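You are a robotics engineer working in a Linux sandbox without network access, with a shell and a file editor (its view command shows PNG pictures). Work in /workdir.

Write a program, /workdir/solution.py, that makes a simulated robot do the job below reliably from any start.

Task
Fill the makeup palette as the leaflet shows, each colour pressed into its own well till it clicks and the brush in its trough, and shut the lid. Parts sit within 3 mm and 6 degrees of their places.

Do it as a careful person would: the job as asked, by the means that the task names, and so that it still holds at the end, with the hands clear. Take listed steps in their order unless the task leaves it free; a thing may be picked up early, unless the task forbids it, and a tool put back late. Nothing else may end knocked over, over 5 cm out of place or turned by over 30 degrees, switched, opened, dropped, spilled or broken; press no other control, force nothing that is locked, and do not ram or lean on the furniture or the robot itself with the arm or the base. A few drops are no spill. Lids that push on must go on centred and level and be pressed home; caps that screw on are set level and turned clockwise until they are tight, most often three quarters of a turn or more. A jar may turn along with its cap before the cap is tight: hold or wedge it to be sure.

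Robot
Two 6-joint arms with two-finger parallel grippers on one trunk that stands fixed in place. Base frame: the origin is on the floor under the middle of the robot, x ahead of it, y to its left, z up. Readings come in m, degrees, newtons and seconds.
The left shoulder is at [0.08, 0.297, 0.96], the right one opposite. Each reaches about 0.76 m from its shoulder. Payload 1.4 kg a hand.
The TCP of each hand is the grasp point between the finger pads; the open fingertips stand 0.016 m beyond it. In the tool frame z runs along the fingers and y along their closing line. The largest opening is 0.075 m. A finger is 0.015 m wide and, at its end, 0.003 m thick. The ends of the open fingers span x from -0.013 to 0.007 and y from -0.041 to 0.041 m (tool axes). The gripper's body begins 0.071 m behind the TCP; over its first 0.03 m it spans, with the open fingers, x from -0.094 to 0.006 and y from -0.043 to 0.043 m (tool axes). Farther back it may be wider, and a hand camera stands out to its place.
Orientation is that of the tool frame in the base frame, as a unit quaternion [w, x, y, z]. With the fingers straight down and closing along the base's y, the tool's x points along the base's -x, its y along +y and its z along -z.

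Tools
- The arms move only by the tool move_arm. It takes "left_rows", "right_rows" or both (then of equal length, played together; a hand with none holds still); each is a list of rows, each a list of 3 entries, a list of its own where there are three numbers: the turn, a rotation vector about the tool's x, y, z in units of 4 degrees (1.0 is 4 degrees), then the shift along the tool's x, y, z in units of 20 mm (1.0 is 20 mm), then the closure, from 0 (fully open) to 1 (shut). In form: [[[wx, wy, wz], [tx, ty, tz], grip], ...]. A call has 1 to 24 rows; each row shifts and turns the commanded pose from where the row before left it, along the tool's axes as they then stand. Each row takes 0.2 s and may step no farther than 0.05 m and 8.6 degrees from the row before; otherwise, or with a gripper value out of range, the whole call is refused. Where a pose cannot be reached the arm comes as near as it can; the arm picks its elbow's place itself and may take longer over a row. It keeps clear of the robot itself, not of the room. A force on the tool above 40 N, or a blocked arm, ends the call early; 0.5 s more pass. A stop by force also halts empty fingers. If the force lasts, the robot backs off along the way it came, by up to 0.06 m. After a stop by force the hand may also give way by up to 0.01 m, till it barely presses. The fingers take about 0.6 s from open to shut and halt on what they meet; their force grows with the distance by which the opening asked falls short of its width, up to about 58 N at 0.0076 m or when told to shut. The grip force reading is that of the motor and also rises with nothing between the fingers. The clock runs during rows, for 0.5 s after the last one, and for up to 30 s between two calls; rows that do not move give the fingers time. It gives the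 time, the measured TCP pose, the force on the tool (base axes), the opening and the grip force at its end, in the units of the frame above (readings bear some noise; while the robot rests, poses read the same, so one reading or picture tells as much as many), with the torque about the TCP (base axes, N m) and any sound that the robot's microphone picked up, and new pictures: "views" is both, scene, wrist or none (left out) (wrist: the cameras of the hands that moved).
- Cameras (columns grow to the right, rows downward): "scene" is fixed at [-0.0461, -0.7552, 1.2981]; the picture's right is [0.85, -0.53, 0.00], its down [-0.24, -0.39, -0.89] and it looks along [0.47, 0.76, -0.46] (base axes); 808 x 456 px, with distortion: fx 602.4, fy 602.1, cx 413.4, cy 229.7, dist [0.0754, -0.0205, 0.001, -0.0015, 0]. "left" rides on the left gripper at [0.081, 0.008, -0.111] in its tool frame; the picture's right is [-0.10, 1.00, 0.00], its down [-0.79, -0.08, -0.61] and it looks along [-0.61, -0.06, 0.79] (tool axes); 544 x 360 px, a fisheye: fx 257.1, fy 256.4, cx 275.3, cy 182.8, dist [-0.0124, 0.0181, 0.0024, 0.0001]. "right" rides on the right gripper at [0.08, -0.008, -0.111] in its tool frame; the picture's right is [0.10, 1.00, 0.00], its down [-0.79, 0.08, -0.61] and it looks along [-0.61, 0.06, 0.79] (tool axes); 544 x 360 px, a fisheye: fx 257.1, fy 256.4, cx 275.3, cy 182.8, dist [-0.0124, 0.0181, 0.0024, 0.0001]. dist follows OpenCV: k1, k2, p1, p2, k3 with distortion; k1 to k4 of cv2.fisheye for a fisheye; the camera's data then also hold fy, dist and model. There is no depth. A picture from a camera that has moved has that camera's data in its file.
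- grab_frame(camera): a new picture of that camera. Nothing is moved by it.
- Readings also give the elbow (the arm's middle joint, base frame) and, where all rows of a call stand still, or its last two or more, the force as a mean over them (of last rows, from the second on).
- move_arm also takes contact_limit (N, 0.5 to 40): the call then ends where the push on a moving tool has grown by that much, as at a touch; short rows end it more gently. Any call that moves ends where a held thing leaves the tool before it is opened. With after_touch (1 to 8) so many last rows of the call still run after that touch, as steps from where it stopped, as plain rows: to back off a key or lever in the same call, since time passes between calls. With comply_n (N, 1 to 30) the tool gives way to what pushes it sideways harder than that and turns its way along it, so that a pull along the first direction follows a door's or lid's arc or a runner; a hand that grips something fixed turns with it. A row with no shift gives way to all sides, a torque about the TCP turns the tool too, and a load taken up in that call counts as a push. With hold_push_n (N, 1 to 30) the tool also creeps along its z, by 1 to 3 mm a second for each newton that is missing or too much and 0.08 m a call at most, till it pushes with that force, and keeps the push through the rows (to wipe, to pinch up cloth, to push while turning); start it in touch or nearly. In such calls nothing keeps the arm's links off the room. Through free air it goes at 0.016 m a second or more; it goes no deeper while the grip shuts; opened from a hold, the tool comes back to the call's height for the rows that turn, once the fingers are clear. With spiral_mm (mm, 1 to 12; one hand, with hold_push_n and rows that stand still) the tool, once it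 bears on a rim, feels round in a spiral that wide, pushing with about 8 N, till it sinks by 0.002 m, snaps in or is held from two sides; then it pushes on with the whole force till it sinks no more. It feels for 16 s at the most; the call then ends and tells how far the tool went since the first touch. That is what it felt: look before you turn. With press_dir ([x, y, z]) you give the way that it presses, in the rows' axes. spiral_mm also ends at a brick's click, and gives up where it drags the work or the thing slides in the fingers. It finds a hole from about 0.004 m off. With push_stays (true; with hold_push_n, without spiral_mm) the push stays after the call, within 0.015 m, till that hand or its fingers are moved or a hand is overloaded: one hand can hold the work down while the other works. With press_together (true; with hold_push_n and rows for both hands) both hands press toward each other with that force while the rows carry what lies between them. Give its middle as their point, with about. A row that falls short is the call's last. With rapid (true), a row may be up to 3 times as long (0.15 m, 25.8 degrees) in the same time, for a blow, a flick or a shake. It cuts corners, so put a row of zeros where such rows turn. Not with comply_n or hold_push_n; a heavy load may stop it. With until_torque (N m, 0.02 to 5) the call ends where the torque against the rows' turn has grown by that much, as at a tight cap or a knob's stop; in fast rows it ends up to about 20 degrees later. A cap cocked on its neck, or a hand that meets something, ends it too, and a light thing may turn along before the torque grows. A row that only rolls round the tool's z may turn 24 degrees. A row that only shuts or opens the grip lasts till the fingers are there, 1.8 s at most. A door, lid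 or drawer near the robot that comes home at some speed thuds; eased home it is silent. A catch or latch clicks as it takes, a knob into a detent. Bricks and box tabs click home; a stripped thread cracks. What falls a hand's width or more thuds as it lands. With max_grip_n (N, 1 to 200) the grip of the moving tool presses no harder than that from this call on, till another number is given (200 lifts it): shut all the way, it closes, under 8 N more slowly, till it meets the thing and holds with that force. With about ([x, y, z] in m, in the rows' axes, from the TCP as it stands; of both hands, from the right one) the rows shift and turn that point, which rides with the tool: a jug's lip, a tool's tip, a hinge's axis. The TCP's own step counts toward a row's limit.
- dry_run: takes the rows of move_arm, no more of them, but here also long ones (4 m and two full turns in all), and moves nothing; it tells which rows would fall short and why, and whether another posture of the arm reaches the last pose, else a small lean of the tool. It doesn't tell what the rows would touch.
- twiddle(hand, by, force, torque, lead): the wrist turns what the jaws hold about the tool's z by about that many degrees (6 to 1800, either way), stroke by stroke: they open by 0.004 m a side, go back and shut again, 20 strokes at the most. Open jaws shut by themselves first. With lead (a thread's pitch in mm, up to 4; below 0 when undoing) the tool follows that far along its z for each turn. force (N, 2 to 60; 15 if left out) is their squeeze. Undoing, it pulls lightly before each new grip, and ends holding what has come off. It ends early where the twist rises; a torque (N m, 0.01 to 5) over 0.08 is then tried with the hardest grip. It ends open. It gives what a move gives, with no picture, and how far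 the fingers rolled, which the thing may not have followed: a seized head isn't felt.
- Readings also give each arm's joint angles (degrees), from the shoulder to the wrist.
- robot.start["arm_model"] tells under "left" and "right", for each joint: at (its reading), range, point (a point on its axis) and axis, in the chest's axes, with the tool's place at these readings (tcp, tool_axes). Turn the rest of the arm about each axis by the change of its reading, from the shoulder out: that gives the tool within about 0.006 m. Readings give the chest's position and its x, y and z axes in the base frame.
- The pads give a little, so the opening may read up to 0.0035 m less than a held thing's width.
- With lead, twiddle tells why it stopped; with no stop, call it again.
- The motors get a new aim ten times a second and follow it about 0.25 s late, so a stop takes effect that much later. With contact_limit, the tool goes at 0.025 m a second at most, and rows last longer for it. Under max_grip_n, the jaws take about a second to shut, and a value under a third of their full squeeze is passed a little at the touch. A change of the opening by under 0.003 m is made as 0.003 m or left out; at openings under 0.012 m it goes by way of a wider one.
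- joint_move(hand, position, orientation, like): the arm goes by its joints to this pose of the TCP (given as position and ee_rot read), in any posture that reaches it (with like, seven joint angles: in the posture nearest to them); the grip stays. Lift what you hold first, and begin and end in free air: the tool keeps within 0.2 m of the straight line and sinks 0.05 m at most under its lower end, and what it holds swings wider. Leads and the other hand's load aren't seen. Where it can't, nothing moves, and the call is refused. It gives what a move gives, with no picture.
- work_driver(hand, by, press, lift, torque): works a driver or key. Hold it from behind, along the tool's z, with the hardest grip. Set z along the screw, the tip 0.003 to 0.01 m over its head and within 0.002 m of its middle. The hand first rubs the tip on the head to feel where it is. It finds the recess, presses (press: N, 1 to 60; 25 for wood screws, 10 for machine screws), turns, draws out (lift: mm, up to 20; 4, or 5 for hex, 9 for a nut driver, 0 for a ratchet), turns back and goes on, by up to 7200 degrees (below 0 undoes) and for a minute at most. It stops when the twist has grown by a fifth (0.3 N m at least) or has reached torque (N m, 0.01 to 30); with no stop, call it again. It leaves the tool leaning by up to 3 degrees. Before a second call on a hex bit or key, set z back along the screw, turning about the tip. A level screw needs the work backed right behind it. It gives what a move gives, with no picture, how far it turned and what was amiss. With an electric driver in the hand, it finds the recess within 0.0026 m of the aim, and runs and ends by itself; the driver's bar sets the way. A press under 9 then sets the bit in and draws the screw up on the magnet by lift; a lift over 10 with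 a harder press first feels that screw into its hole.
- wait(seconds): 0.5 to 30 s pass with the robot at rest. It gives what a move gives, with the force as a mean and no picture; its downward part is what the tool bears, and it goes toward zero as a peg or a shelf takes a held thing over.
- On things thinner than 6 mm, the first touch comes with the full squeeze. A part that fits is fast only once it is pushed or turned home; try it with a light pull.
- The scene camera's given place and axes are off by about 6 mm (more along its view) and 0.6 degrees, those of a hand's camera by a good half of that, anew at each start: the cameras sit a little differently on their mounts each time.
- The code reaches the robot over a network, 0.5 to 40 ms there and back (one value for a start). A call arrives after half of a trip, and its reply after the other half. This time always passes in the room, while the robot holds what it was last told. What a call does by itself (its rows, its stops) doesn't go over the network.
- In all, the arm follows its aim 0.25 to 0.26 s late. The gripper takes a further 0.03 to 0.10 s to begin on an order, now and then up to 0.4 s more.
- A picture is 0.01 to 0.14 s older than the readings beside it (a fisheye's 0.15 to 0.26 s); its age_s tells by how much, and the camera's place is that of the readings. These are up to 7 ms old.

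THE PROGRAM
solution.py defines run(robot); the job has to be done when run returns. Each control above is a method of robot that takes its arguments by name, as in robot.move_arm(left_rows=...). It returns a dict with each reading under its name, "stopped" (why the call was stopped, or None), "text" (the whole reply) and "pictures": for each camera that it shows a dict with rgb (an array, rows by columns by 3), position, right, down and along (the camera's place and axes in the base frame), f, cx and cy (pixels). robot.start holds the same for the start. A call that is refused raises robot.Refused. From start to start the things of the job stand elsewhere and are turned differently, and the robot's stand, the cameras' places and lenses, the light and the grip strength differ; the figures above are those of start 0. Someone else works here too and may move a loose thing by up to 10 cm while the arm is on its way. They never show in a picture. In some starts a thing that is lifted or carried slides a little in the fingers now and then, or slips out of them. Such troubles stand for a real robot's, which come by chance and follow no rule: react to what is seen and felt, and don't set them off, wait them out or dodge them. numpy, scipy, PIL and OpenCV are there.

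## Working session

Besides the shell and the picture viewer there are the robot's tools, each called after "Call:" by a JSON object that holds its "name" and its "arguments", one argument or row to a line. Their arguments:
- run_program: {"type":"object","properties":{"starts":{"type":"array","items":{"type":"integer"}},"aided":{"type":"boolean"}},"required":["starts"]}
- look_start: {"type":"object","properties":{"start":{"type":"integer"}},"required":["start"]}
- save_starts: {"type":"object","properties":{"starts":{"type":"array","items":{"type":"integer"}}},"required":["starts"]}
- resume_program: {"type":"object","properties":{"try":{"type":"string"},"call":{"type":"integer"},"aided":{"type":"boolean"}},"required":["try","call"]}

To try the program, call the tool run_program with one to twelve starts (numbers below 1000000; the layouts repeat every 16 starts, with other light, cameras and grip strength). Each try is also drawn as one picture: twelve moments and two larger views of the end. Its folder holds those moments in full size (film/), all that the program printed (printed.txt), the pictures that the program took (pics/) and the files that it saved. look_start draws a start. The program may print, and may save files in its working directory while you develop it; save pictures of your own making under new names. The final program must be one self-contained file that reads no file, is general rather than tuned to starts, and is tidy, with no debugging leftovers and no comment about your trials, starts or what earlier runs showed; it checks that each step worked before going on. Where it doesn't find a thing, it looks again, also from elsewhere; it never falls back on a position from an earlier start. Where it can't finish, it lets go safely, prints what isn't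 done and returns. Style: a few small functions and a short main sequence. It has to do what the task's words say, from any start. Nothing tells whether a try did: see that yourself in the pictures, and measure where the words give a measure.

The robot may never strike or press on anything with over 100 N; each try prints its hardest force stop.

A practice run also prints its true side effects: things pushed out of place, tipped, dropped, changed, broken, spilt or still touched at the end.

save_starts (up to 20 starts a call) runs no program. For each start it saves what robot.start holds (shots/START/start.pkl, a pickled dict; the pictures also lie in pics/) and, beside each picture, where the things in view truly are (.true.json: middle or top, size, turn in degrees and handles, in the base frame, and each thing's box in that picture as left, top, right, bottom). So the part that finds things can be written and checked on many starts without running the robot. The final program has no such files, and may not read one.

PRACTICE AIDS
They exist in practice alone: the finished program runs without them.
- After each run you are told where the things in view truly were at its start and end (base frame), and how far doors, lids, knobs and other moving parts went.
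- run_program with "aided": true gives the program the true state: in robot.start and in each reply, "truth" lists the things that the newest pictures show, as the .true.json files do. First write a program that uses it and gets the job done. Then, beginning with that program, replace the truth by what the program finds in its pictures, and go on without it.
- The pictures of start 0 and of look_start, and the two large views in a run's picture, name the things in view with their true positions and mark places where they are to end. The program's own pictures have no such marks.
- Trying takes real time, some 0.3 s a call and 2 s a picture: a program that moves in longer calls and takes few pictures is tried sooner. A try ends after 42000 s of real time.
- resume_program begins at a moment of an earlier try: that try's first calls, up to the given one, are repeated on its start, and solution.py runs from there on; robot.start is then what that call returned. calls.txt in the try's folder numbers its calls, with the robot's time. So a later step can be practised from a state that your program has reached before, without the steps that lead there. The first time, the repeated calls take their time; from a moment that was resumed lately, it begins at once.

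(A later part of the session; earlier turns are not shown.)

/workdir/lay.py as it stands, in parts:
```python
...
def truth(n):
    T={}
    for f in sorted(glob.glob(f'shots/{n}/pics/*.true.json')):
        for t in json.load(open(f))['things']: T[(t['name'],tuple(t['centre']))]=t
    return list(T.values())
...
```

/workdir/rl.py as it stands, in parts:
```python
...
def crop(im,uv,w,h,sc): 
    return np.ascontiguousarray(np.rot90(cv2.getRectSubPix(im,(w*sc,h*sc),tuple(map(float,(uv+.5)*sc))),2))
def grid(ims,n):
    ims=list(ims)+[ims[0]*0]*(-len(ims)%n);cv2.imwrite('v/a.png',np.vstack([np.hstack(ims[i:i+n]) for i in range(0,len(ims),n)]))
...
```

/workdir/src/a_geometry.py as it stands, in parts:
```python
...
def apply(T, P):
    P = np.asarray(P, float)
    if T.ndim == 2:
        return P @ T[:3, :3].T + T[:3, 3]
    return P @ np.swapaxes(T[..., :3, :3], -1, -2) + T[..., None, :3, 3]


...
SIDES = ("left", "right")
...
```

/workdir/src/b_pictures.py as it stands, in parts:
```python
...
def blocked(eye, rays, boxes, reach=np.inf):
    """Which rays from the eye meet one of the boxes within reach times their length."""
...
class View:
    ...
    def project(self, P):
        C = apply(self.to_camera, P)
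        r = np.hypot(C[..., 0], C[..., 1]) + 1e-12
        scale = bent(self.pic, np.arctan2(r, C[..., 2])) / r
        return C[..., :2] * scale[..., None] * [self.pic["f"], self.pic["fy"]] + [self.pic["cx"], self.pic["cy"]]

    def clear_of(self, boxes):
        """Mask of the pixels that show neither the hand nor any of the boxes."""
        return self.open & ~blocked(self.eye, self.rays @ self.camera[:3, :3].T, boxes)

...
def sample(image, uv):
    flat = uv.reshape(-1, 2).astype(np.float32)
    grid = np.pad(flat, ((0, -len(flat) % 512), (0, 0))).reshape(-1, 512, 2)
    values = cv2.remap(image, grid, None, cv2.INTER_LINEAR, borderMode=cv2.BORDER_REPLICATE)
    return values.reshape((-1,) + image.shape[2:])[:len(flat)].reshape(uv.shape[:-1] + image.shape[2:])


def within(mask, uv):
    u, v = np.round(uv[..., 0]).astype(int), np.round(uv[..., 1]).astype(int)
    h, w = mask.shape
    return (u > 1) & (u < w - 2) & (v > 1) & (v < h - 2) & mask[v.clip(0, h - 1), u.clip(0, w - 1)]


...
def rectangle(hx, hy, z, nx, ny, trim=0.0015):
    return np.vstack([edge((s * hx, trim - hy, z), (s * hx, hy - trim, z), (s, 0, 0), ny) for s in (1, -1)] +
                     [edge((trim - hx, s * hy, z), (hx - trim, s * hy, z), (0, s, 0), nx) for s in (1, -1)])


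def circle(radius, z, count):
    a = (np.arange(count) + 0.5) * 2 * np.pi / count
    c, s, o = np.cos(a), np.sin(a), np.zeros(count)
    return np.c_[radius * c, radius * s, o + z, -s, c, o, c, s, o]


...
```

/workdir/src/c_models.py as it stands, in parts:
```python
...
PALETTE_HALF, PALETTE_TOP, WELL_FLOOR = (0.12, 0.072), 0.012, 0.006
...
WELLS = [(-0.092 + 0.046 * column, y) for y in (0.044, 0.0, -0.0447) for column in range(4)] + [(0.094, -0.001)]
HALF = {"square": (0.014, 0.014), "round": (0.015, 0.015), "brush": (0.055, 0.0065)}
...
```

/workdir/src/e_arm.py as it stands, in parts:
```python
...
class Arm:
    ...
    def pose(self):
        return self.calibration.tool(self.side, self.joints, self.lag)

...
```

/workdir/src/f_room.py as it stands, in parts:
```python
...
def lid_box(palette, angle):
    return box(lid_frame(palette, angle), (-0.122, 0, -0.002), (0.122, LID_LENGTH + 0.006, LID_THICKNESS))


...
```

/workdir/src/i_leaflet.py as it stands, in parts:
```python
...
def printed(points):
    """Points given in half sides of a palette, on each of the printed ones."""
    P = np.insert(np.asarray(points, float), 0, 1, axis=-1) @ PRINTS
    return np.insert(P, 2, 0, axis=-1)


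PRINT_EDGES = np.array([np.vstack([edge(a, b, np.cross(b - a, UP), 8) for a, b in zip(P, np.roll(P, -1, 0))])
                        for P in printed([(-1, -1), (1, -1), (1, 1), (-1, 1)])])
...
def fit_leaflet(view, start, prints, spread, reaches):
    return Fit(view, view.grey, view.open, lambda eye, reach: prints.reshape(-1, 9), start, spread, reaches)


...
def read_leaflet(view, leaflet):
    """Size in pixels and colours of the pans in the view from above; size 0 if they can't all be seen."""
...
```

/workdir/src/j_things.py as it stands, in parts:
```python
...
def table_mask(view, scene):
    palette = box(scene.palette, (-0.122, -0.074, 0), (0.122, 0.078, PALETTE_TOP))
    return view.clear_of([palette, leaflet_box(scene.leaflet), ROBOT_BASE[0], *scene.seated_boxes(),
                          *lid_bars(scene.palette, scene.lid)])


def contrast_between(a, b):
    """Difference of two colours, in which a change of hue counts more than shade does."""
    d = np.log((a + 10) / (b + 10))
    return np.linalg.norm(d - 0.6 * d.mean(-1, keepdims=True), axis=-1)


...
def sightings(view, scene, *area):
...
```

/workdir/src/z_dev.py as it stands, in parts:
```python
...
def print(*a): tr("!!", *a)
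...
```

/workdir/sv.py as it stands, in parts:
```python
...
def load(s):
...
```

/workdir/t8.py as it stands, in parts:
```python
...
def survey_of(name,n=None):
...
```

View /workdir/v/a.png

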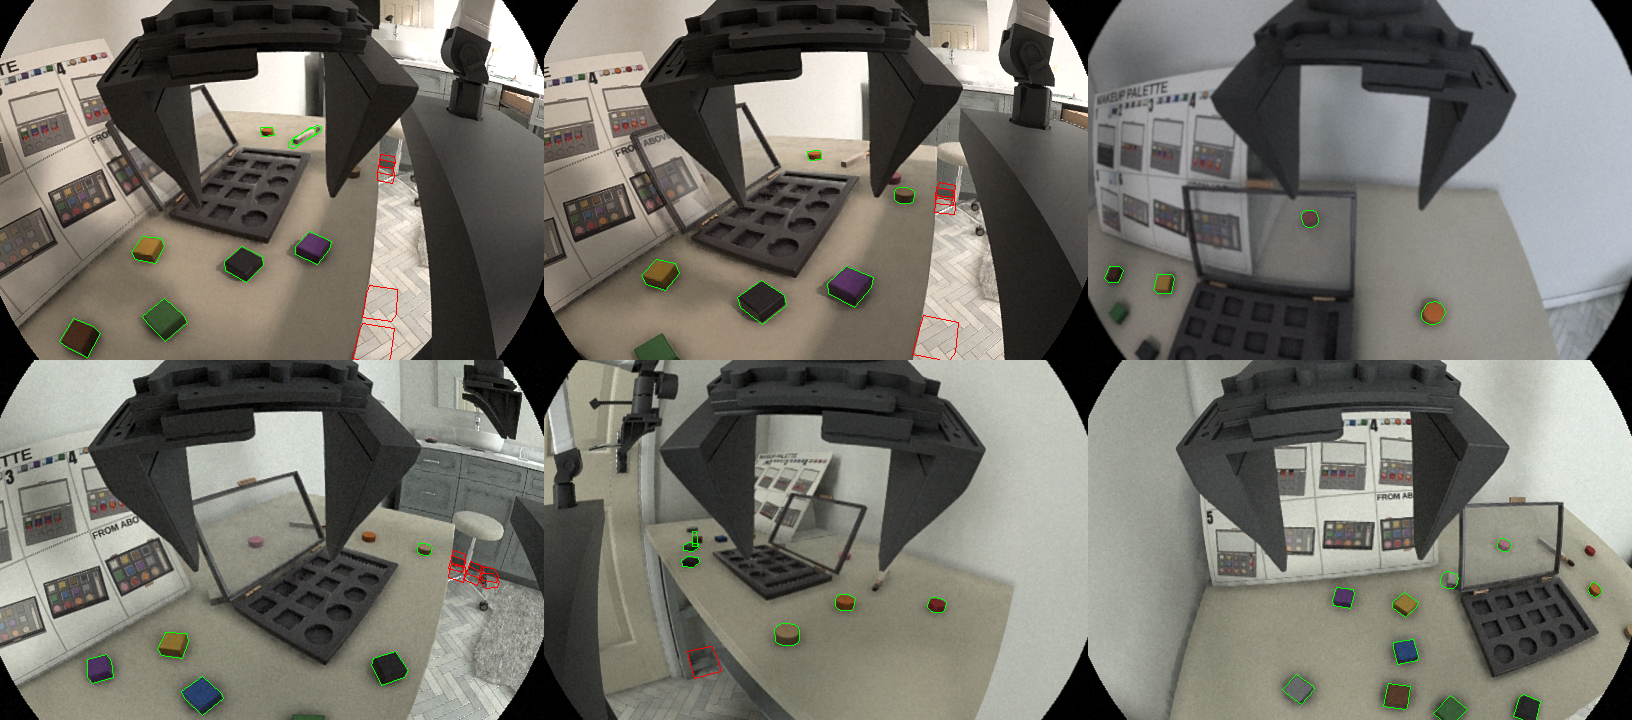

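```bash
cd /workdir && export OMP_NUM_THREADS=1 OPENBLAS_NUM_THREADS=1 && grep -v 'route\|settle\|look ->' runs/026_start59/trace.txt | sed -n 8,90p | cut -c1-200; cat src/i_leaflet.py src/h_see.py
```

```text
  69.2  33   look_at
  80.6  37    check_palette -> True surprise 1.91 [ 1.6 11.9 -0.3]
  80.6  37   look_at
  86.9  40    check_palette -> True surprise 2.65 [ 1.4 11.9 -0.3]
  86.9  40  find_things -> (0.381,0.097,77) (0.460,0.032,17) (0.203,-0.256,-0) (0.261,0.124,50) (0.346,0.004,78) (0.318,0.138,57) (0.284,-0.043,74) (0.359,0.228,78) (0.442,0.163,16) (0.644,-0.181,2) (
  86.9  40 fill 0 0.18 right 26.00
  91.5  41  pick_up 0 (0.381,0.097,77) 0
  99.6  45   refit -> True
  99.6  45   notice -> [0, 1, 3, 5]
 105.5  49   touch -> 4.00 err [ 2.1 -0.   4.4] F 6.90
 105.5  49   feel -> True 4.24
 106.2  50   refit -> True
 111.1  54  pick_up -> 26.90 [-2.9  0.  12. ]
 111.1  54  set_in 0
 114.8  56   check_load -> True x,y,z [-3.2 -0.3 11.8] tilt 0.84 err vs palette [-1.1  1.3  0.1] true tilt 0
 114.8  56   check_palette -> True surprise 2.57 [ 0.9 12.8 -0.2]
 118.5  59   touch -> 4.00 err [ 1.5  1.1 -0.6] F 3.10
 119.7  60   ease_in (-1, 1)
 122.6  63    touch -> 1.00 err [-0.  -2.1 -1. ] F 2.70
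 126.3  65   ease_in -> True [-0.8  1.3 -5.2  0.2 -0.3 -0.2] F 1.20
 129.0  68 press_home 0
 136.2  74  touch -> 4.00 err [0.2 0.2 1.3] F 5.80
 145.2  83  press -> False max F 33.50
 146.5  84  look_at
 156.0  88   check_palette -> True surprise 4.31 [ 1.6 13.9 -0.3]
 156.0  88  lies_in_well -> True
 162.5  94  touch -> 4.00 err [-1.7 -2.1  1.5] F 3.80
 170.6 102  press -> False max F 31.30
 171.9 103  look_at
 185.5 108   check_palette -> True surprise 1.82 [ 1.8 13.9 -0.2]
 185.5 108  lies_in_well -> True
 185.5 108 !! Trouble: a thing doesn't sit right in its well
 185.5 108 look_at
 191.4 111  check_palette -> True surprise 3.20 [ 1.8 12.9 -0.3]
 191.4 111 notice -> [2, 4, 5, 6]
 191.4 111 notice_on_palette -> True (0.453,-0.060,0) {'name': 'eye shadow pan', 'centre': [0.441, -0.059, 0.753], 'size': [0.028, 0.028, 0.013], 'yaw': -177.0, 'tilt': 0, 'foot_top_z': [0.746, 0.759]
 191.4 111 rescue 0
 202.7 115  check_palette -> True surprise 3.92 [ 2.4 13.  -0.3]
 202.7 115  notice_on_palette -> True (0.451,-0.061,0) {'name': 'eye shadow pan', 'centre': [0.441, -0.059, 0.753], 'size': [0.028, 0.028, 0.013], 'yaw': -177.0, 'tilt': 0, 'foot_top_z': [0.746, 0.759
 207.2 119  touch -> 4.00 err [-1.  -2.5 -1.4] F 2.50
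 210.5 121  put_down (0.390,0.075,30)
 213.2 123   check_load -> True x,y,z [ 1.2 -0.   8.9] tilt 1.75 err vs palette [ 3.6 -2.8  2.8] true tilt 2
 216.4 126   touch -> 4.00 err [-0.7 -1.7  2.4] F 7.20
 216.4 126   feel -> True 2.88
 220.9 130 fill 0 0.18 right 26.00
 224.6 131  pick_up 0 (0.391,0.074,30) 0
 230.9 134   refit -> True
 230.9 134   notice -> [0, 1, 4, 5, 7]
 237.8 139   touch -> 7.00 err [-1.2 -0.9  1.9] F 6.90
 237.8 139   feel -> True 1.66
 238.5 140   refit -> True
 242.8 144  pick_up -> 27.10 [-1.3  0.  11.8]
 242.8 144  set_in 0
 245.3 146   check_load -> True x,y,z [-1.3 -0.2 11.5] tilt 1.63 err vs palette [ 0.1 -2.1  1.5] true tilt 1
 245.3 146   check_palette -> True surprise 1.49 [ 2.6 13.8 -0.3]
 249.6 150   touch -> 7.00 err [ 1.8 -0.4 -0.3] F 5.00
 250.6 151   ease_in (-1, 1)
 253.7 154    touch -> 1.00 err [-2.   0.3 -1.5] F 1.70
 257.4 156   ease_in -> True [-3.   0.2 -5.3 -0.2  0.3 -0.1] F 1.50
 260.1 159 press_home 0
 266.7 165  touch -> 4.00 err [-0.   0.6  0.8] F 5.70
 274.6 173  press -> False max F 31.00
 275.9 174  look_at
 280.0 177   check_palette -> True surprise 1.48 [ 2.7 14.6 -0.1]
 280.0 177  lies_in_well -> True
 288.9 183  touch -> 4.00 err [-0.5  0.2  1.1] F 4.30
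 296.7 191  press -> False max F 29.10
 298.0 192  look_at
 303.6 195   check_palette -> True surprise 1.07 [ 2.9 14.3 -0.1]
 303.6 195  lies_in_well -> True
 303.6 195 !! Trouble: a thing doesn't sit right in its well
 303.6 195 look_at
 315.5 200  check_palette -> True surprise 3.58 [ 2.7 14.3 -0. ]
 315.5 200 notice -> [10, 11]
 315.5 200 notice_on_palette -> True (0.451,-0.059,0) {'name': 'eye shadow pan', 'centre': [0.439, -0.059, 0.753], 'size': [0.028, 0.028, 0.013], 'yaw': -177.0, 'tilt': 0, 'foot_top_z': [0.746, 0.759]
 315.5 200 rescue 0
 326.1 204  check_palette -> True surprise 1.78 [ 2.5 14.4  0. ]
 326.1 204  notice_on_palette -> True (0.450,-0.061,0) {'name': 'eye shadow pan', 'centre': [0.439, -0.059, 0.753], 'size': [0.028, 0.028, 0.013], 'yaw': -177.0, 'tilt': 0, 'foot_top_z': [0.746, 0.759
 329.8 207  touch -> 1.00 err [-0.1 -2.1 -1.8] F 2.60
 332.8 209  put_down (0.415,0.025,60)
 336.2 211   check_load -> True x,y,z [-1.2  0.  10.4] tilt 1.34 err vs palette [ 0.3 -1.6  1.6] true tilt 2
 339.5 214   touch -> 4.00 err [ 2.7 -0.1  1.4] F 5.90
 339.5 214   feel -> True 1.18
# ---------------------------------------------------------------- reading the leaflet

# The palettes printed on it, each as middle and two half sides; the last is the view from above.
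PRINTS = np.array([[(x, y), (0.0376, -0.0044), (0.0034, 0.0204)] for x, y in
                   ((-0.1526, 0.023), (-0.0524, 0.023), (0.0478, 0.023), (0.148, 0.023), (-0.1546, -0.1104))] +
                  [[(x, -0.076), (0.042, -0.0052), (0.004, 0.0236)] for x in (-0.0506, 0.0494)] +
                  [[(0.15, -0.082), (0.0454, 0), (0, 0.0272)]])


def printed(points):
    """Points given in half sides of a palette, on each of the printed ones."""
    P = np.insert(np.asarray(points, float), 0, 1, axis=-1) @ PRINTS
    return np.insert(P, 2, 0, axis=-1)


PRINT_EDGES = np.array([np.vstack([edge(a, b, np.cross(b - a, UP), 8) for a, b in zip(P, np.roll(P, -1, 0))])
                        for P in printed([(-1, -1), (1, -1), (1, 1), (-1, 1)])])
PRINTED_WELLS = printed(np.divide(WELLS[:12], PALETTE_HALF))[-1]


def print_contrast(view, poses):
    """How much darker than the paper around them the printed palettes are, for each pose of the leaflet."""
    points = printed([(-0.6, 0), (0, 0), (0.6, 0), (-1.25, 0), (1.25, 0), (-0.5, -1.55), (0.5, -1.55), (0, 1.7)])
    uv = view.project(apply(poses, points.reshape(-1, 3))).reshape(len(poses), len(PRINTS), -1, 2)
    grey = sample(cv2.GaussianBlur(view.grey, (0, 0), 2), uv)
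    contrast = 1 - grey[..., :3].max(-1) / (np.sort(grey[..., 3:])[..., :2].mean(-1) + 5)
    return (contrast.clip(-0.1, 0.3) * within(view.open, uv).all(-1)).sum(1)


def fit_leaflet(view, start, prints, spread, reaches):
    return Fit(view, view.grey, view.open, lambda eye, reach: prints.reshape(-1, 9), start, spread, reaches)


def locate_leaflet(views):
    poses = np.array([standing(x, y, rad(yaw)) for x in np.arange(0.4, 0.8, 0.016)
                      for y in np.arange(-0.4, 0.45, 0.02) for yaw in range(-114, -65, 8)])
    start = poses[sum(print_contrast(view, poses) for view in views).argmax()]
    fits = [fit_leaflet(view, start, PRINT_EDGES, [0.015] * 3 + [0.02, 0.06, 0.04], (12, 8, 5, 3, 2)) for view in views]
    fits = [fit for fit in fits if fit.quality > 0.6 and fit.matched.sum() > 50]
    if fits:
        places = [(*apply(fit.pose, LEAFLET_FOOT).mean(0)[:2], heading(fit.pose)) for fit in fits]
        return standing(*np.median(places, 0))


def read_leaflet(view, leaflet):
    """Size in pixels and colours of the pans in the view from above; size 0 if they can't all be seen."""
    whole = fit_leaflet(view, leaflet, PRINT_EDGES, [0.01] * 3 + [0.02, 0.04, 0.03], (12, 8, 5, 3))
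    fit = fit_leaflet(view, whole.pose, PRINT_EDGES[-1], [0.002] * 3 + [0.005] * 3, (3, 2))
    uv = view.project(apply(fit.pose, PRINTED_WELLS[:, None] + circle(0.0016, 0, 6)[:, :3]))
    if fit.matched.sum() < 22 or not within(view.open, uv).all():
        return 0, None
    size = np.linalg.norm(uv[:, :3] - uv[:, 3:], axis=-1).min() * HALF["square"][0] / 0.0042
    paper = sample(view.rgb, view.project(apply(fit.pose, printed([(-0.5, -1.5), (0.5, -1.5)])[-1]))).mean(0)
    return size, sample(view.rgb, uv).mean(1) / paper
# ---------------------------------------------------------------- finding the palette

class Map:
    """A view redrawn as the level plane at height z: rows run along x, columns along y."""

    def __init__(self, view, z, step, mask, low=(0.12, -0.56), high=(0.86, 0.56)):
        x, y = np.meshgrid(np.arange(low[0], high[0], step), np.arange(low[1], high[1], step), indexing="ij")
        self.points, self.step = np.stack([x, y, np.full_like(x, z)], -1), step
        uv = view.project(self.points)
        self.valid = within(mask, uv) & (unit(self.points - view.eye)[..., 2] < -0.25)
        self.rgb = sample(view.rgb, uv)

    def local(self, radius, yaw):
        """Coordinates, in a frame turned by yaw, of the cells of a kernel."""
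        n = int(radius / self.step) + 1
        x, y = np.mgrid[-n:n + 1, -n:n + 1] * self.step
        return x * np.cos(yaw) + y * np.sin(yaw), y * np.cos(yaw) - x * np.sin(yaw)


def correlate(image, kernel):
    return cv2.filter2D(image.astype(np.float32), -1, kernel.astype(np.float32), borderType=cv2.BORDER_CONSTANT)


def see_fingers(view, calibration):
    fit = Fit(view, view.grey, view.lens, lambda eye, reach: finger_edges(view.opening), view.tool,
              [0.004] * 3 + [0.006] * 3, (12, 8, 5, 3, 2))
    if fit.quality > 0.6:
        calibration.see_fingers(fit)
    view.place(calibration)


PALETTE_FITS = {"close": ([0.003] * 3 + [0.008, 0.008, 0.015], (5, 3, 2)),
                "level": ([0.015, 0.015, 0.003, 0.008, 0.008, 0.06], (16, 12, 8, 5, 3, 3, 2)),
                "wide": ([0.02] * 3 + [0.06] * 3, (16, 12, 8, 5, 3, 3, 2))}


def fit_palette(view, start, empty, mask, kind):
    fit = Fit(view, view.grey, mask, lambda eye, reach: palette_edges(eye, empty, reach <= 5), start, *PALETTE_FITS[kind])
    fit.good = fit.quality > 0.62 and fit.matched.sum() > 60
    return fit


def palette_mask(view, scene, arm):
    """The pixels in which the palette can show."""
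    boxes = lid_bars(scene.palette, scene.lid)[:3] + ROBOT_BASE[:1]
    if arm.load:
        hx, hy = np.add(HALF[arm.load.shape], 0.003)
        boxes.append(box(view.tool @ arm.held, (-hx, -hy, -0.002), (hx, hy, HEIGHT + 0.002)))
    return view.clear_of(boxes)


def check_palette(view, scene, arm):
    """Whether the view shows the palette about where it is thought to be; it refines the calibration if so."""
    mask = palette_mask(view, scene, arm)
    fit = max((fit_palette(view, scene.palette, scene.empty, mask, kind) for kind in ("close", "level")),
              key=lambda fit: fit.quality)
    for spread in (0, 0.006)[:2 * fit.good]:
        scene.calibration.palette_moved(scene.palette, spread)
        if scene.calibration.see_palette(fit):
            view.place(scene.calibration)
            return True
    return False


def need_palette(view, scene, arm):
    scene.palette_lost = not check_palette(view, scene, arm)
    if scene.palette_lost:
        raise Trouble("the palette has moved")


def search_palette(view, empty):
    """The best fit of the palette to the darkest patch of its size."""
    top = Map(view, TABLE + PALETTE_TOP, 0.004, view.open)
    grey = top.rgb.mean(2)
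    dark = np.clip((0.5 - grey / np.percentile(view.grey[view.open], 75)) * 8, -1, 1) * top.valid
    found = []
    for yaw in rad(np.arange(0, 180, 6)):
        x, y = top.local(0.17, yaw)
        outside = np.maximum(np.abs(x) - PALETTE_HALF[0], np.abs(y) - PALETTE_HALF[1])
        score = correlate(dark, (outside < 0) - 1.5 * ((outside >= 0) & (outside < 0.02)))
        found.append((score.max(), *top.points.reshape(-1, 3)[score.argmax(), :2], yaw))
    _, x, y, yaw = max(found)
    fits = [fit_palette(view, lying(x, y, yaw + flip), empty, view.open, kind)
            for flip in (0, np.pi) for kind in ("level", "wide")]
    return max(fits, key=lambda fit: fit.matched.sum())


def locate_palette(views, calibration, empty):
    """Find the palette anywhere, and let each view of it refine the calibration."""
    fits = sorted((search_palette(view, empty) for view in views), key=lambda fit: -fit.matched.sum() * fit.quality)
    if not fits[0].good:
        return False
    calibration.palette_moved(fits[0].pose, 0.1)
    for fit in fits:
        if not (fit.good and calibration.see_palette(fit)):
            fit.view.place(calibration)
            fit = fit_palette(fit.view, calibration.palette(), empty, fit.view.open, "wide")
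            if fit.good:
                calibration.see_palette(fit)
    for view in views:
        view.place(calibration)
    return True
```

```bash
cd /workdir && export OMP_NUM_THREADS=1 OPENBLAS_NUM_THREADS=1 && cat > t2.py <<'E'
from t8 import *
ims=[]
for name in ('026_start59','026_start60'):
    S,V,T=survey_of(name)
    R=[read_leaflet(v,S.leaflet) for v in V]
    print([round(r[0],1) for r in R])
    for i,r in enumerate(R):
        if r[0]>0:
            print(i,r[0]);print((r[1]*100).round(0).astype(int).tolist())
            v=V[i];uv=v.project(apply(S.leaflet,[.15,-.082,0]));ims.append(crop(bgr(v,4),uv,100,70,4))
    print([(t['name'][:3],t['centre'][:2]) for t in truth(int(name[-2:])%16) if 'pan' in t['name']])
grid(ims,4)
E
python t2.py
```

```text
[0, np.float64(3.8), 0, 0, np.float64(5.3), 0, np.float64(4.5), np.float64(3.7), np.float64(6.7), 0, np.float64(5.9), 0, 0, np.float64(6.5)]
1 3.7945565125953973
[[99, 99, 96], [88, 78, 58], [22, 20, 20], [56, 55, 58], [51, 62, 50], [45, 53, 70], [23, 20, 20], [69, 69, 73], [97, 75, 81], [72, 44, 45], [28, 26, 26], [81, 76, 73]]
4 5.310364968962074
[[94, 93, 91], [53, 52, 54], [99, 98, 100], [64, 65, 68], [52, 66, 51], [51, 51, 54], [97, 97, 112], [87, 88, 91], [93, 70, 77], [46, 46, 49], [100, 82, 75], [101, 95, 88]]
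6 4.540135097025466
[[83, 83, 81], [89, 81, 66], [68, 63, 60], [57, 58, 62], [59, 64, 59], [59, 65, 78], [68, 62, 74], [78, 79, 81], [79, 67, 71], [77, 58, 60], [90, 72, 63], [90, 84, 79]]
7 3.7476397189918
[[85, 84, 83], [83, 75, 65], [68, 63, 61], [57, 58, 59], [59, 64, 59], [58, 62, 74], [66, 60, 71], [76, 76, 79], [80, 68, 71], [73, 57, 59], [87, 71, 64], [88, 81, 76]]
8 6.7161865314989075
[[52, 48, 47], [94, 84, 69], [72, 64, 61], [62, 61, 65], [39, 39, 44], [61, 67, 82], [67, 59, 76], [84, 83, 86], [43, 38, 42], [82, 59, 61], [98, 73, 63], [99, 87, 81]]
10 5.867029224694418
[[82, 81, 78], [61, 58, 57], [75, 68, 65], [66, 67, 67], [42, 53, 40], [63, 63, 67], [75, 66, 81], [88, 88, 89], [84, 63, 67], [62, 58, 59], [104, 80, 69], [108, 99, 90]]
13 6.543097265057789
[[88, 85, 81], [47, 42, 34], [74, 69, 67], [62, 63, 66], [43, 55, 41], [32, 35, 42], [69, 61, 75], [83, 83, 86], [94, 67, 73], [42, 27, 27], [96, 73, 63], [102, 95, 90]]
[('eye', [0.344, 0.226]), ('eye', [0.447, 0.032]), ('eye', [0.427, 0.162]), ('eye', [0.333, 0.004]), ('eye', [0.367, 0.096]), ('eye', [0.303, 0.137]), ('eye', [0.272, -0.043]), ('eye', [0.247, 0.123]), ('blu', [0.282, -0.295]), ('blu', [0.629, -0.179]), ('blu', [0.466, -0.376]), ('blu', [0.253, -0.235])]
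[0, 0, 0, np.float64(6.2), 0, 0, np.float64(3.2), 0, 0, 0, np.float64(6.9), 0, 0, 0, np.float64(2.2), 0]
3 6.177550339792359
[[96, 95, 93], [84, 73, 51], [55, 46, 41], [37, 39, 40], [47, 60, 47], [43, 52, 70], [55, 45, 64], [65, 65, 67], [89, 67, 74], [71, 42, 43], [89, 64, 47], [81, 73, 65]]
6 3.225103303980679
[[95, 93, 93], [66, 60, 54], [36, 34, 35], [55, 55, 55], [54, 61, 53], [46, 48, 57], [37, 36, 36], [71, 70, 72], [82, 66, 72], [57, 44, 45], [35, 32, 33], [79, 74, 70]]
10 6.911883332792294
[[96, 95, 93], [88, 76, 50], [59, 47, 42], [39, 39, 41], [46, 60, 46], [41, 51, 72], [59, 47, 68], [69, 68, 71], [88, 65, 72], [72, 39, 39], [90, 61, 44], [87, 76, 67]]
14 2.248558920500152
[[95, 96, 98], [58, 58, 58], [97, 94, 93], [86, 87, 88], [73, 76, 74], [56, 55, 57], [96, 93, 103], [106, 108, 109], [85, 77, 82], [55, 53, 53], [116, 107, 101], [115, 112, 109]]
[('eye', [0.591, 0.081]), ('eye', [0.557, 0.181]), ('eye', [0.416, 0.226]), ('eye', [0.345, 0.064]), ('eye', [0.379, 0.168]), ('eye', [0.478, 0.201]), ('eye', [0.588, 0.274]), ('eye', [0.44, 0.347]), ('blu', [0.663, -0.078]), ('blu', [0.593, -0.34]), ('blu', [0.485, -0.228]), ('blu', [0.365, -0.239])]
```

View /workdir/v/a.png

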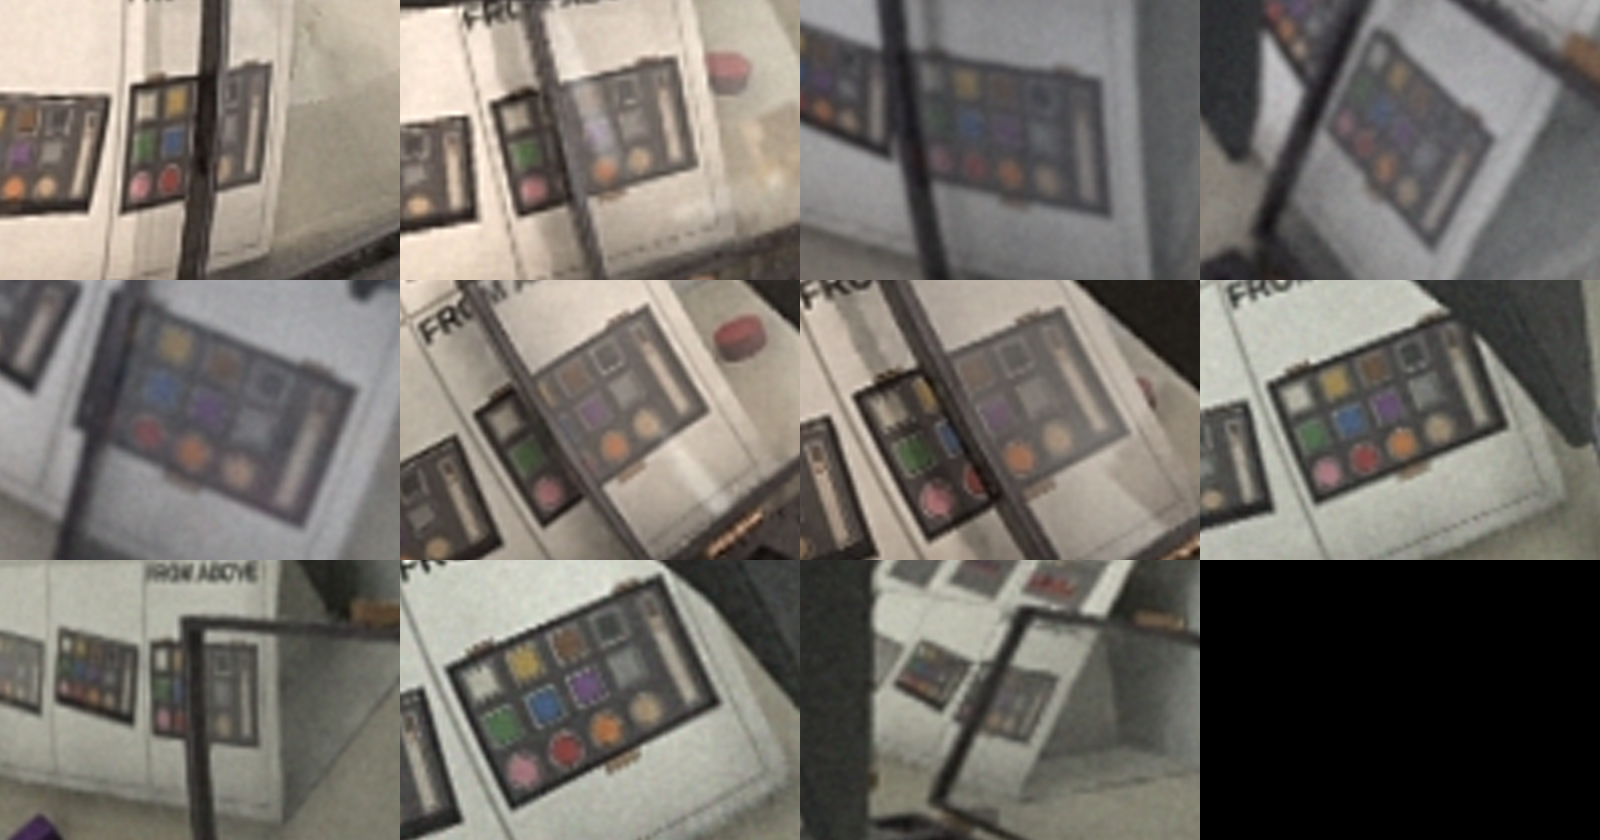

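```bash
cd /workdir && export OMP_NUM_THREADS=1 OPENBLAS_NUM_THREADS=1 && cat > t9.py <<'E'
# cache surveys of logged runs
from t8 import *
from multiprocessing import Pool
def job(name):
    try:
        S,V,T=survey_of(name)
        out=[]
        for i,v in enumerate(V):
            for s in sightings(v,S): out.append(dict(view=i,shape=s.shape,pose=s.pose,colour=s.colour,weight=s.weight,range=s.range,dist=min(np.linalg.norm(s.pose[:2,3]-t['centre'][:2]) for t in T)))
        pickle.dump((S,V,T,out),open(f'/tmp/sv_{name}.pkl','wb'));return name,len(V),len(out)
    except Exception as e: return name,repr(e)
names=[r[5:] for r in sorted(glob.glob('runs/02[2-6]*'))]
with Pool(2) as p:
    for r in p.imap(job,names): print(r,flush=True)
E
timeout 570 python t9.py
```

```text
('022_start17', 16, 93)
('022_start19', 10, 88)
('022_start21', 13, 108)
('022_start22', 11, 90)
('022_start23', 11, 107)
('022_start24', 10, 87)
('023_start33', 16, 97)
('023_start35', 12, 111)
('023_start38', 11, 84)
('023_start40', 10, 90)
('023_start53', 10, 87)
('023_start55', 12, 112)
('024_start32', 11, 93)
('024_start34', 10, 99)
('024_start36', 14, 81)
('025_start48', 10, 80)
('025_start50', 10, 95)
('025_start52', 11, 74)
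('026_start54', 11, 103)
('026_start57', 12, 90)
('026_start58', 12, 89)
('026_start59', 14, 128)
('026_start60', 16, 129)
('026_start61', 11, 98)
('026_start62', 12, 102)
('026_start63', 10, 88)
```

```bash
cd /workdir && export OMP_NUM_THREADS=1 OPENBLAS_NUM_THREADS=1 && cat > t2.py <<'E'
from t8 import *
S,V,T,out=pickle.load(open('/tmp/sv_026_start60.pkl','rb'))
ims=[]
for i in (3,2):
    v=V[i];fit=fit_leaflet(v,S.leaflet,PRINT_EDGES,[0.01]*3+[0.02,0.04,0.03],(12,8,5,3))
    x,y=np.meshgrid(np.arange(-.21,.21,.0003),np.arange(.1,-.15,-.0003));uv=v.project(apply(fit.pose,np.stack([x,y,0*x],-1)))
    im=np.clip(sample(v.pic['rgb'].astype(np.float32),uv)[:,:,::-1]*1.3,0,255).astype(np.uint8)
    for P in printed(np.divide(WELLS[:12],PALETTE_HALF)).reshape(-1,3): cv2.circle(im,(int((P[0]+.21)/.0003),int((.1-P[1])/.0003)),2,(0,255,0),-1)
    ims.append(im)
cv2.imwrite('v/a.png',ims[0])
E
python t2.py
```

```text
(no output)
```

View /workdir/v/a.png

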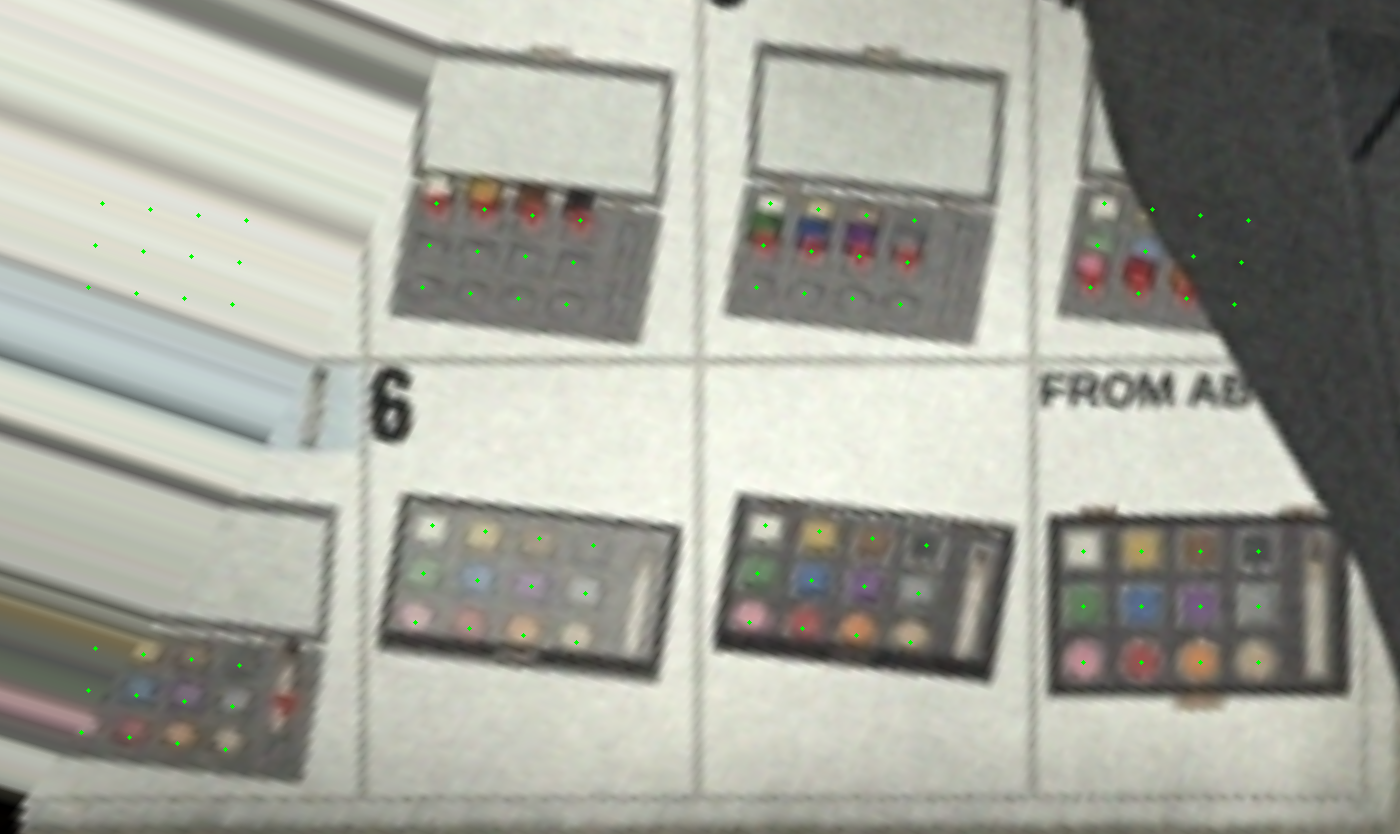

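```bash
cd /workdir && export OMP_NUM_THREADS=1 OPENBLAS_NUM_THREADS=1 && cat > t2.py <<'E'
from t8 import *
rows=[]
for f in sorted(glob.glob('/tmp/sv_0*.pkl')):
    S,V,T,out=pickle.load(open(f,'rb'))
    masks=[table_mask(v,S) for v in V]
    tabs=[]
    for v,m in zip(V,masks):
        P=apply(S.palette,np.vstack([rectangle(.12+d,.072+d,0,20,12)[:,:3] for d in (.02,.04,.06)]));uv=v.project(P);ok=within(m&v.clear_of([lid_box(S.palette,S.lid)]),uv)
        tabs.append(np.median(sample(v.rgb,uv[ok]),0) if ok.sum()>10 else None)
    side={sd:np.median([t/t.mean() for t,v in zip(tabs,V) if t is not None and v.side==sd],0) for sd in SIDES}
    for s in out:
        v,m=V[s['view']],masks[s['view']]
        hx,hy=HALF[s['shape']]
        R=circle(hx+.022,0,24)[:,:3] if s['shape']!='brush' else rectangle(hx+.015,hy+.02,0,8,4)[:,:3]
        uv=v.project(apply(s['pose'],R));ok=within(m,uv);c=sample(v.rgb,uv[ok]);med=np.median(c,0)
        d=contrast_between(c,med)
        hue=np.linalg.norm(np.log(med/med.mean()/side[v.side]))
        br=np.log(med.mean()/tabs[s['view']].mean()) if tabs[s['view']] is not None else 0
        rows.append((f[8:-4],s['shape'],s['dist']<.03,s['weight'],np.median(d),np.percentile(d,70),hue,br,*s['pose'][:2,3],s['range']))
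pickle.dump(rows,open('/tmp/rows.pkl','wb'))
A=np.array([r[2:] for r in rows],float);t=A[:,0]>0
print(t.sum(),(~t).sum())
for j,n in ((2,'med'),(3,'p70'),(4,'hue'),(5,'bright')):
    print(n,'true',np.percentile(A[t,j],[1,5,50,90,95,99]).round(3).tolist(),'false',np.percentile(A[~t,j],[5,10,25,50,75,95]).round(3).tolist())
for a,b in ((.04,.05),(.05,.06),(.06,.06),(.06,.08),(.05,1),(1,.06),(.08,.08)):
    k=(A[:,2]<a)&(A[:,4]<b);print(a,b,'true kept %.3f'%k[t].mean(),'false kept',k[~t].sum())
k=(A[:,2]<.05)&(A[:,4]<.06)
for r,kk,tt in zip(rows,k,t):
    if kk and not tt: print(r[:2],np.round(r[3:],2))
E
python t2.py
```

```text
2190 313
med true [0.007, 0.009, 0.022, 0.053, 0.064, 0.091] false [0.032, 0.043, 0.068, 0.104, 0.166, 0.275]
p70 true [0.01, 0.014, 0.033, 0.081, 0.1, 0.144] false [0.051, 0.072, 0.121, 0.203, 0.32, 0.836]
hue true [0.001, 0.002, 0.007, 0.02, 0.027, 0.049] false [0.007, 0.014, 0.04, 0.072, 0.088, 0.109]
bright true [-0.362, -0.216, -0.025, 0.098, 0.15, 0.256] false [-0.626, -0.49, -0.25, -0.075, 0.092, 0.333]
0.04 0.05 true kept 0.816 false kept 9
0.05 0.06 true kept 0.885 false kept 15
0.06 0.06 true kept 0.936 false kept 25
0.06 0.08 true kept 0.937 false kept 40
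0.05 1 true kept 0.885 false kept 45
1 0.06 true kept 0.995 false kept 114
0.08 0.08 true kept 0.981 false kept 61
('022_start21', 'round') [ 0.25  0.01  0.02  0.    0.2   0.39 -0.12  0.57]
('022_start21', 'round') [ 0.18  0.    0.01  0.    0.1   0.41 -0.12  0.52]
('022_start21', 'round') [ 0.28  0.03  0.05  0.02  0.01  0.47 -0.22  0.61]
('022_start21', 'square') [ 0.2   0.02  0.07  0.06 -1.04  0.17  0.09  0.35]
('022_start24', 'square') [ 0.13  0.04  0.19  0.    0.01  0.29 -0.19  0.36]
('023_start40', 'square') [ 0.34  0.05  0.08  0.06  0.14  0.27 -0.09  0.42]
('023_start55', 'square') [ 0.13  0.04  0.06  0.01 -0.24  0.14  0.5   0.43]
('024_start32', 'square') [0.12 0.02 0.03 0.03 0.15 0.14 0.49 0.43]
('025_start48', 'square') [ 0.14  0.01  0.02  0.01 -0.17  0.14  0.49  0.42]
('025_start48', 'square') [ 0.17  0.02  0.04  0.    0.04  0.38 -0.06  0.35]
('025_start50', 'round') [ 0.13  0.03  0.04  0.01  0.07  0.47 -0.24  0.63]
('025_start52', 'square') [ 0.12  0.03  0.05  0.03  0.4   0.13 -0.49  0.42]
('026_start54', 'round') [ 0.04  0.02  0.03  0.02  0.08  0.47 -0.22  0.49]
('026_start60', 'square') [ 0.13  0.05  0.42  0.01  0.05  0.3  -0.2   0.36]
('026_start63', 'square') [ 0.1   0.05  0.16  0.01  0.09  0.26 -0.25  0.51]
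```

```bash
cd /workdir && export OMP_NUM_THREADS=1 OPENBLAS_NUM_THREADS=1 && cat > t2.py <<'E'
from t8 import *
N='white yellow brown black green blue purple grey pink red orange tan brush'.split()
D={k:[] for k in range(13)};P={k:[] for k in range(13)}
for f in sorted(glob.glob('/tmp/sv_0*.pkl')):
    S,V,T,out=pickle.load(open(f,'rb'));T0=[t for t in truth(int(f[-6:-4])%16) if 'pan' in t['name'] or 'brush' in t['name']]
    # order from a truth list that has all
    d=pickle.load(open(glob.glob('runs/'+f[8:-4]+'/log.pkl')[0],'rb'))
    full=[x for x in [[t for t in e['truth'] if 'pan' in t['name'] or 'brush' in t['name']] for e in d['views'][:12]]+[[t for t in d['start'].get('truth',[]) if 'pan' in t['name'] or 'brush' in t['name']]] if len(x)==13]
    if not full: print('nofull',f);continue
    T0=full[-1]
    for s in out:
        ds=[np.linalg.norm(s['pose'][:2,3]-t['centre'][:2]) for t in T0];k=int(np.argmin(ds))
        if ds[k]>.03: continue
        v=V[s['view']];p=apply(s['pose'],(0,0,.012))
        thr=blocked(v.eye,(p-v.eye)[None],[lid_box(S.palette,S.lid)],1)[0]
        (P if thr else D)[k].append((*s['colour'],int(f[-6:-4])))
for k in range(13):
    a=np.array(D[k]);print(N[k],len(a),np.percentile(a[:,:3],[10,50,90],axis=0).round(0).astype(int).tolist(),'PANE',np.array(P[k]).round(0).astype(int).tolist()[:9])
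E
python t2.py
```

```text
white 130 [[94, 92, 94], [103, 100, 103], [108, 105, 109]] PANE [[94, 91, 91, 19], [93, 90, 91, 35], [97, 96, 99, 36], [99, 97, 100, 36], [100, 98, 102, 36], [103, 98, 101, 52], [101, 99, 102, 52], [100, 96, 99, 52], [99, 97, 100, 57]]
yellow 177 [[114, 114, 117], [119, 120, 125], [125, 126, 131]] PANE []
brown 175 [[98, 80, 41], [102, 84, 44], [109, 90, 50]] PANE []
black 183 [[55, 40, 32], [58, 42, 35], [67, 49, 40]] PANE []
green 197 [[28, 28, 31], [30, 30, 34], [31, 32, 36]] PANE []
blue 191 [[40, 65, 45], [43, 68, 48], [46, 72, 51]] PANE []
purple 181 [[30, 48, 88], [33, 51, 93], [37, 56, 101]] PANE []
grey 180 [[56, 38, 77], [57, 40, 80], [60, 43, 83]] PANE []
pink 175 [[68, 70, 79], [71, 73, 83], [75, 77, 88]] PANE []
red 138 [[105, 68, 87], [113, 73, 93], [124, 82, 106]] PANE [[105, 78, 91, 60], [116, 84, 100, 60], [96, 71, 84, 63], [98, 72, 85, 63]]
orange 138 [[84, 31, 35], [87, 33, 37], [95, 35, 40]] PANE [[84, 46, 50, 57], [82, 45, 48, 57], [90, 47, 51, 57], [84, 50, 55, 58], [81, 50, 55, 58], [92, 60, 64, 59], [93, 61, 65, 59], [79, 62, 65, 59]]
tan 155 [[104, 62, 36], [112, 66, 39], [123, 75, 46]] PANE [[100, 79, 73, 22], [66, 56, 55, 54], [98, 73, 66, 54], [115, 71, 51, 57]]
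brush 141 [[97, 85, 73], [102, 89, 77], [110, 96, 84]] PANE []
```

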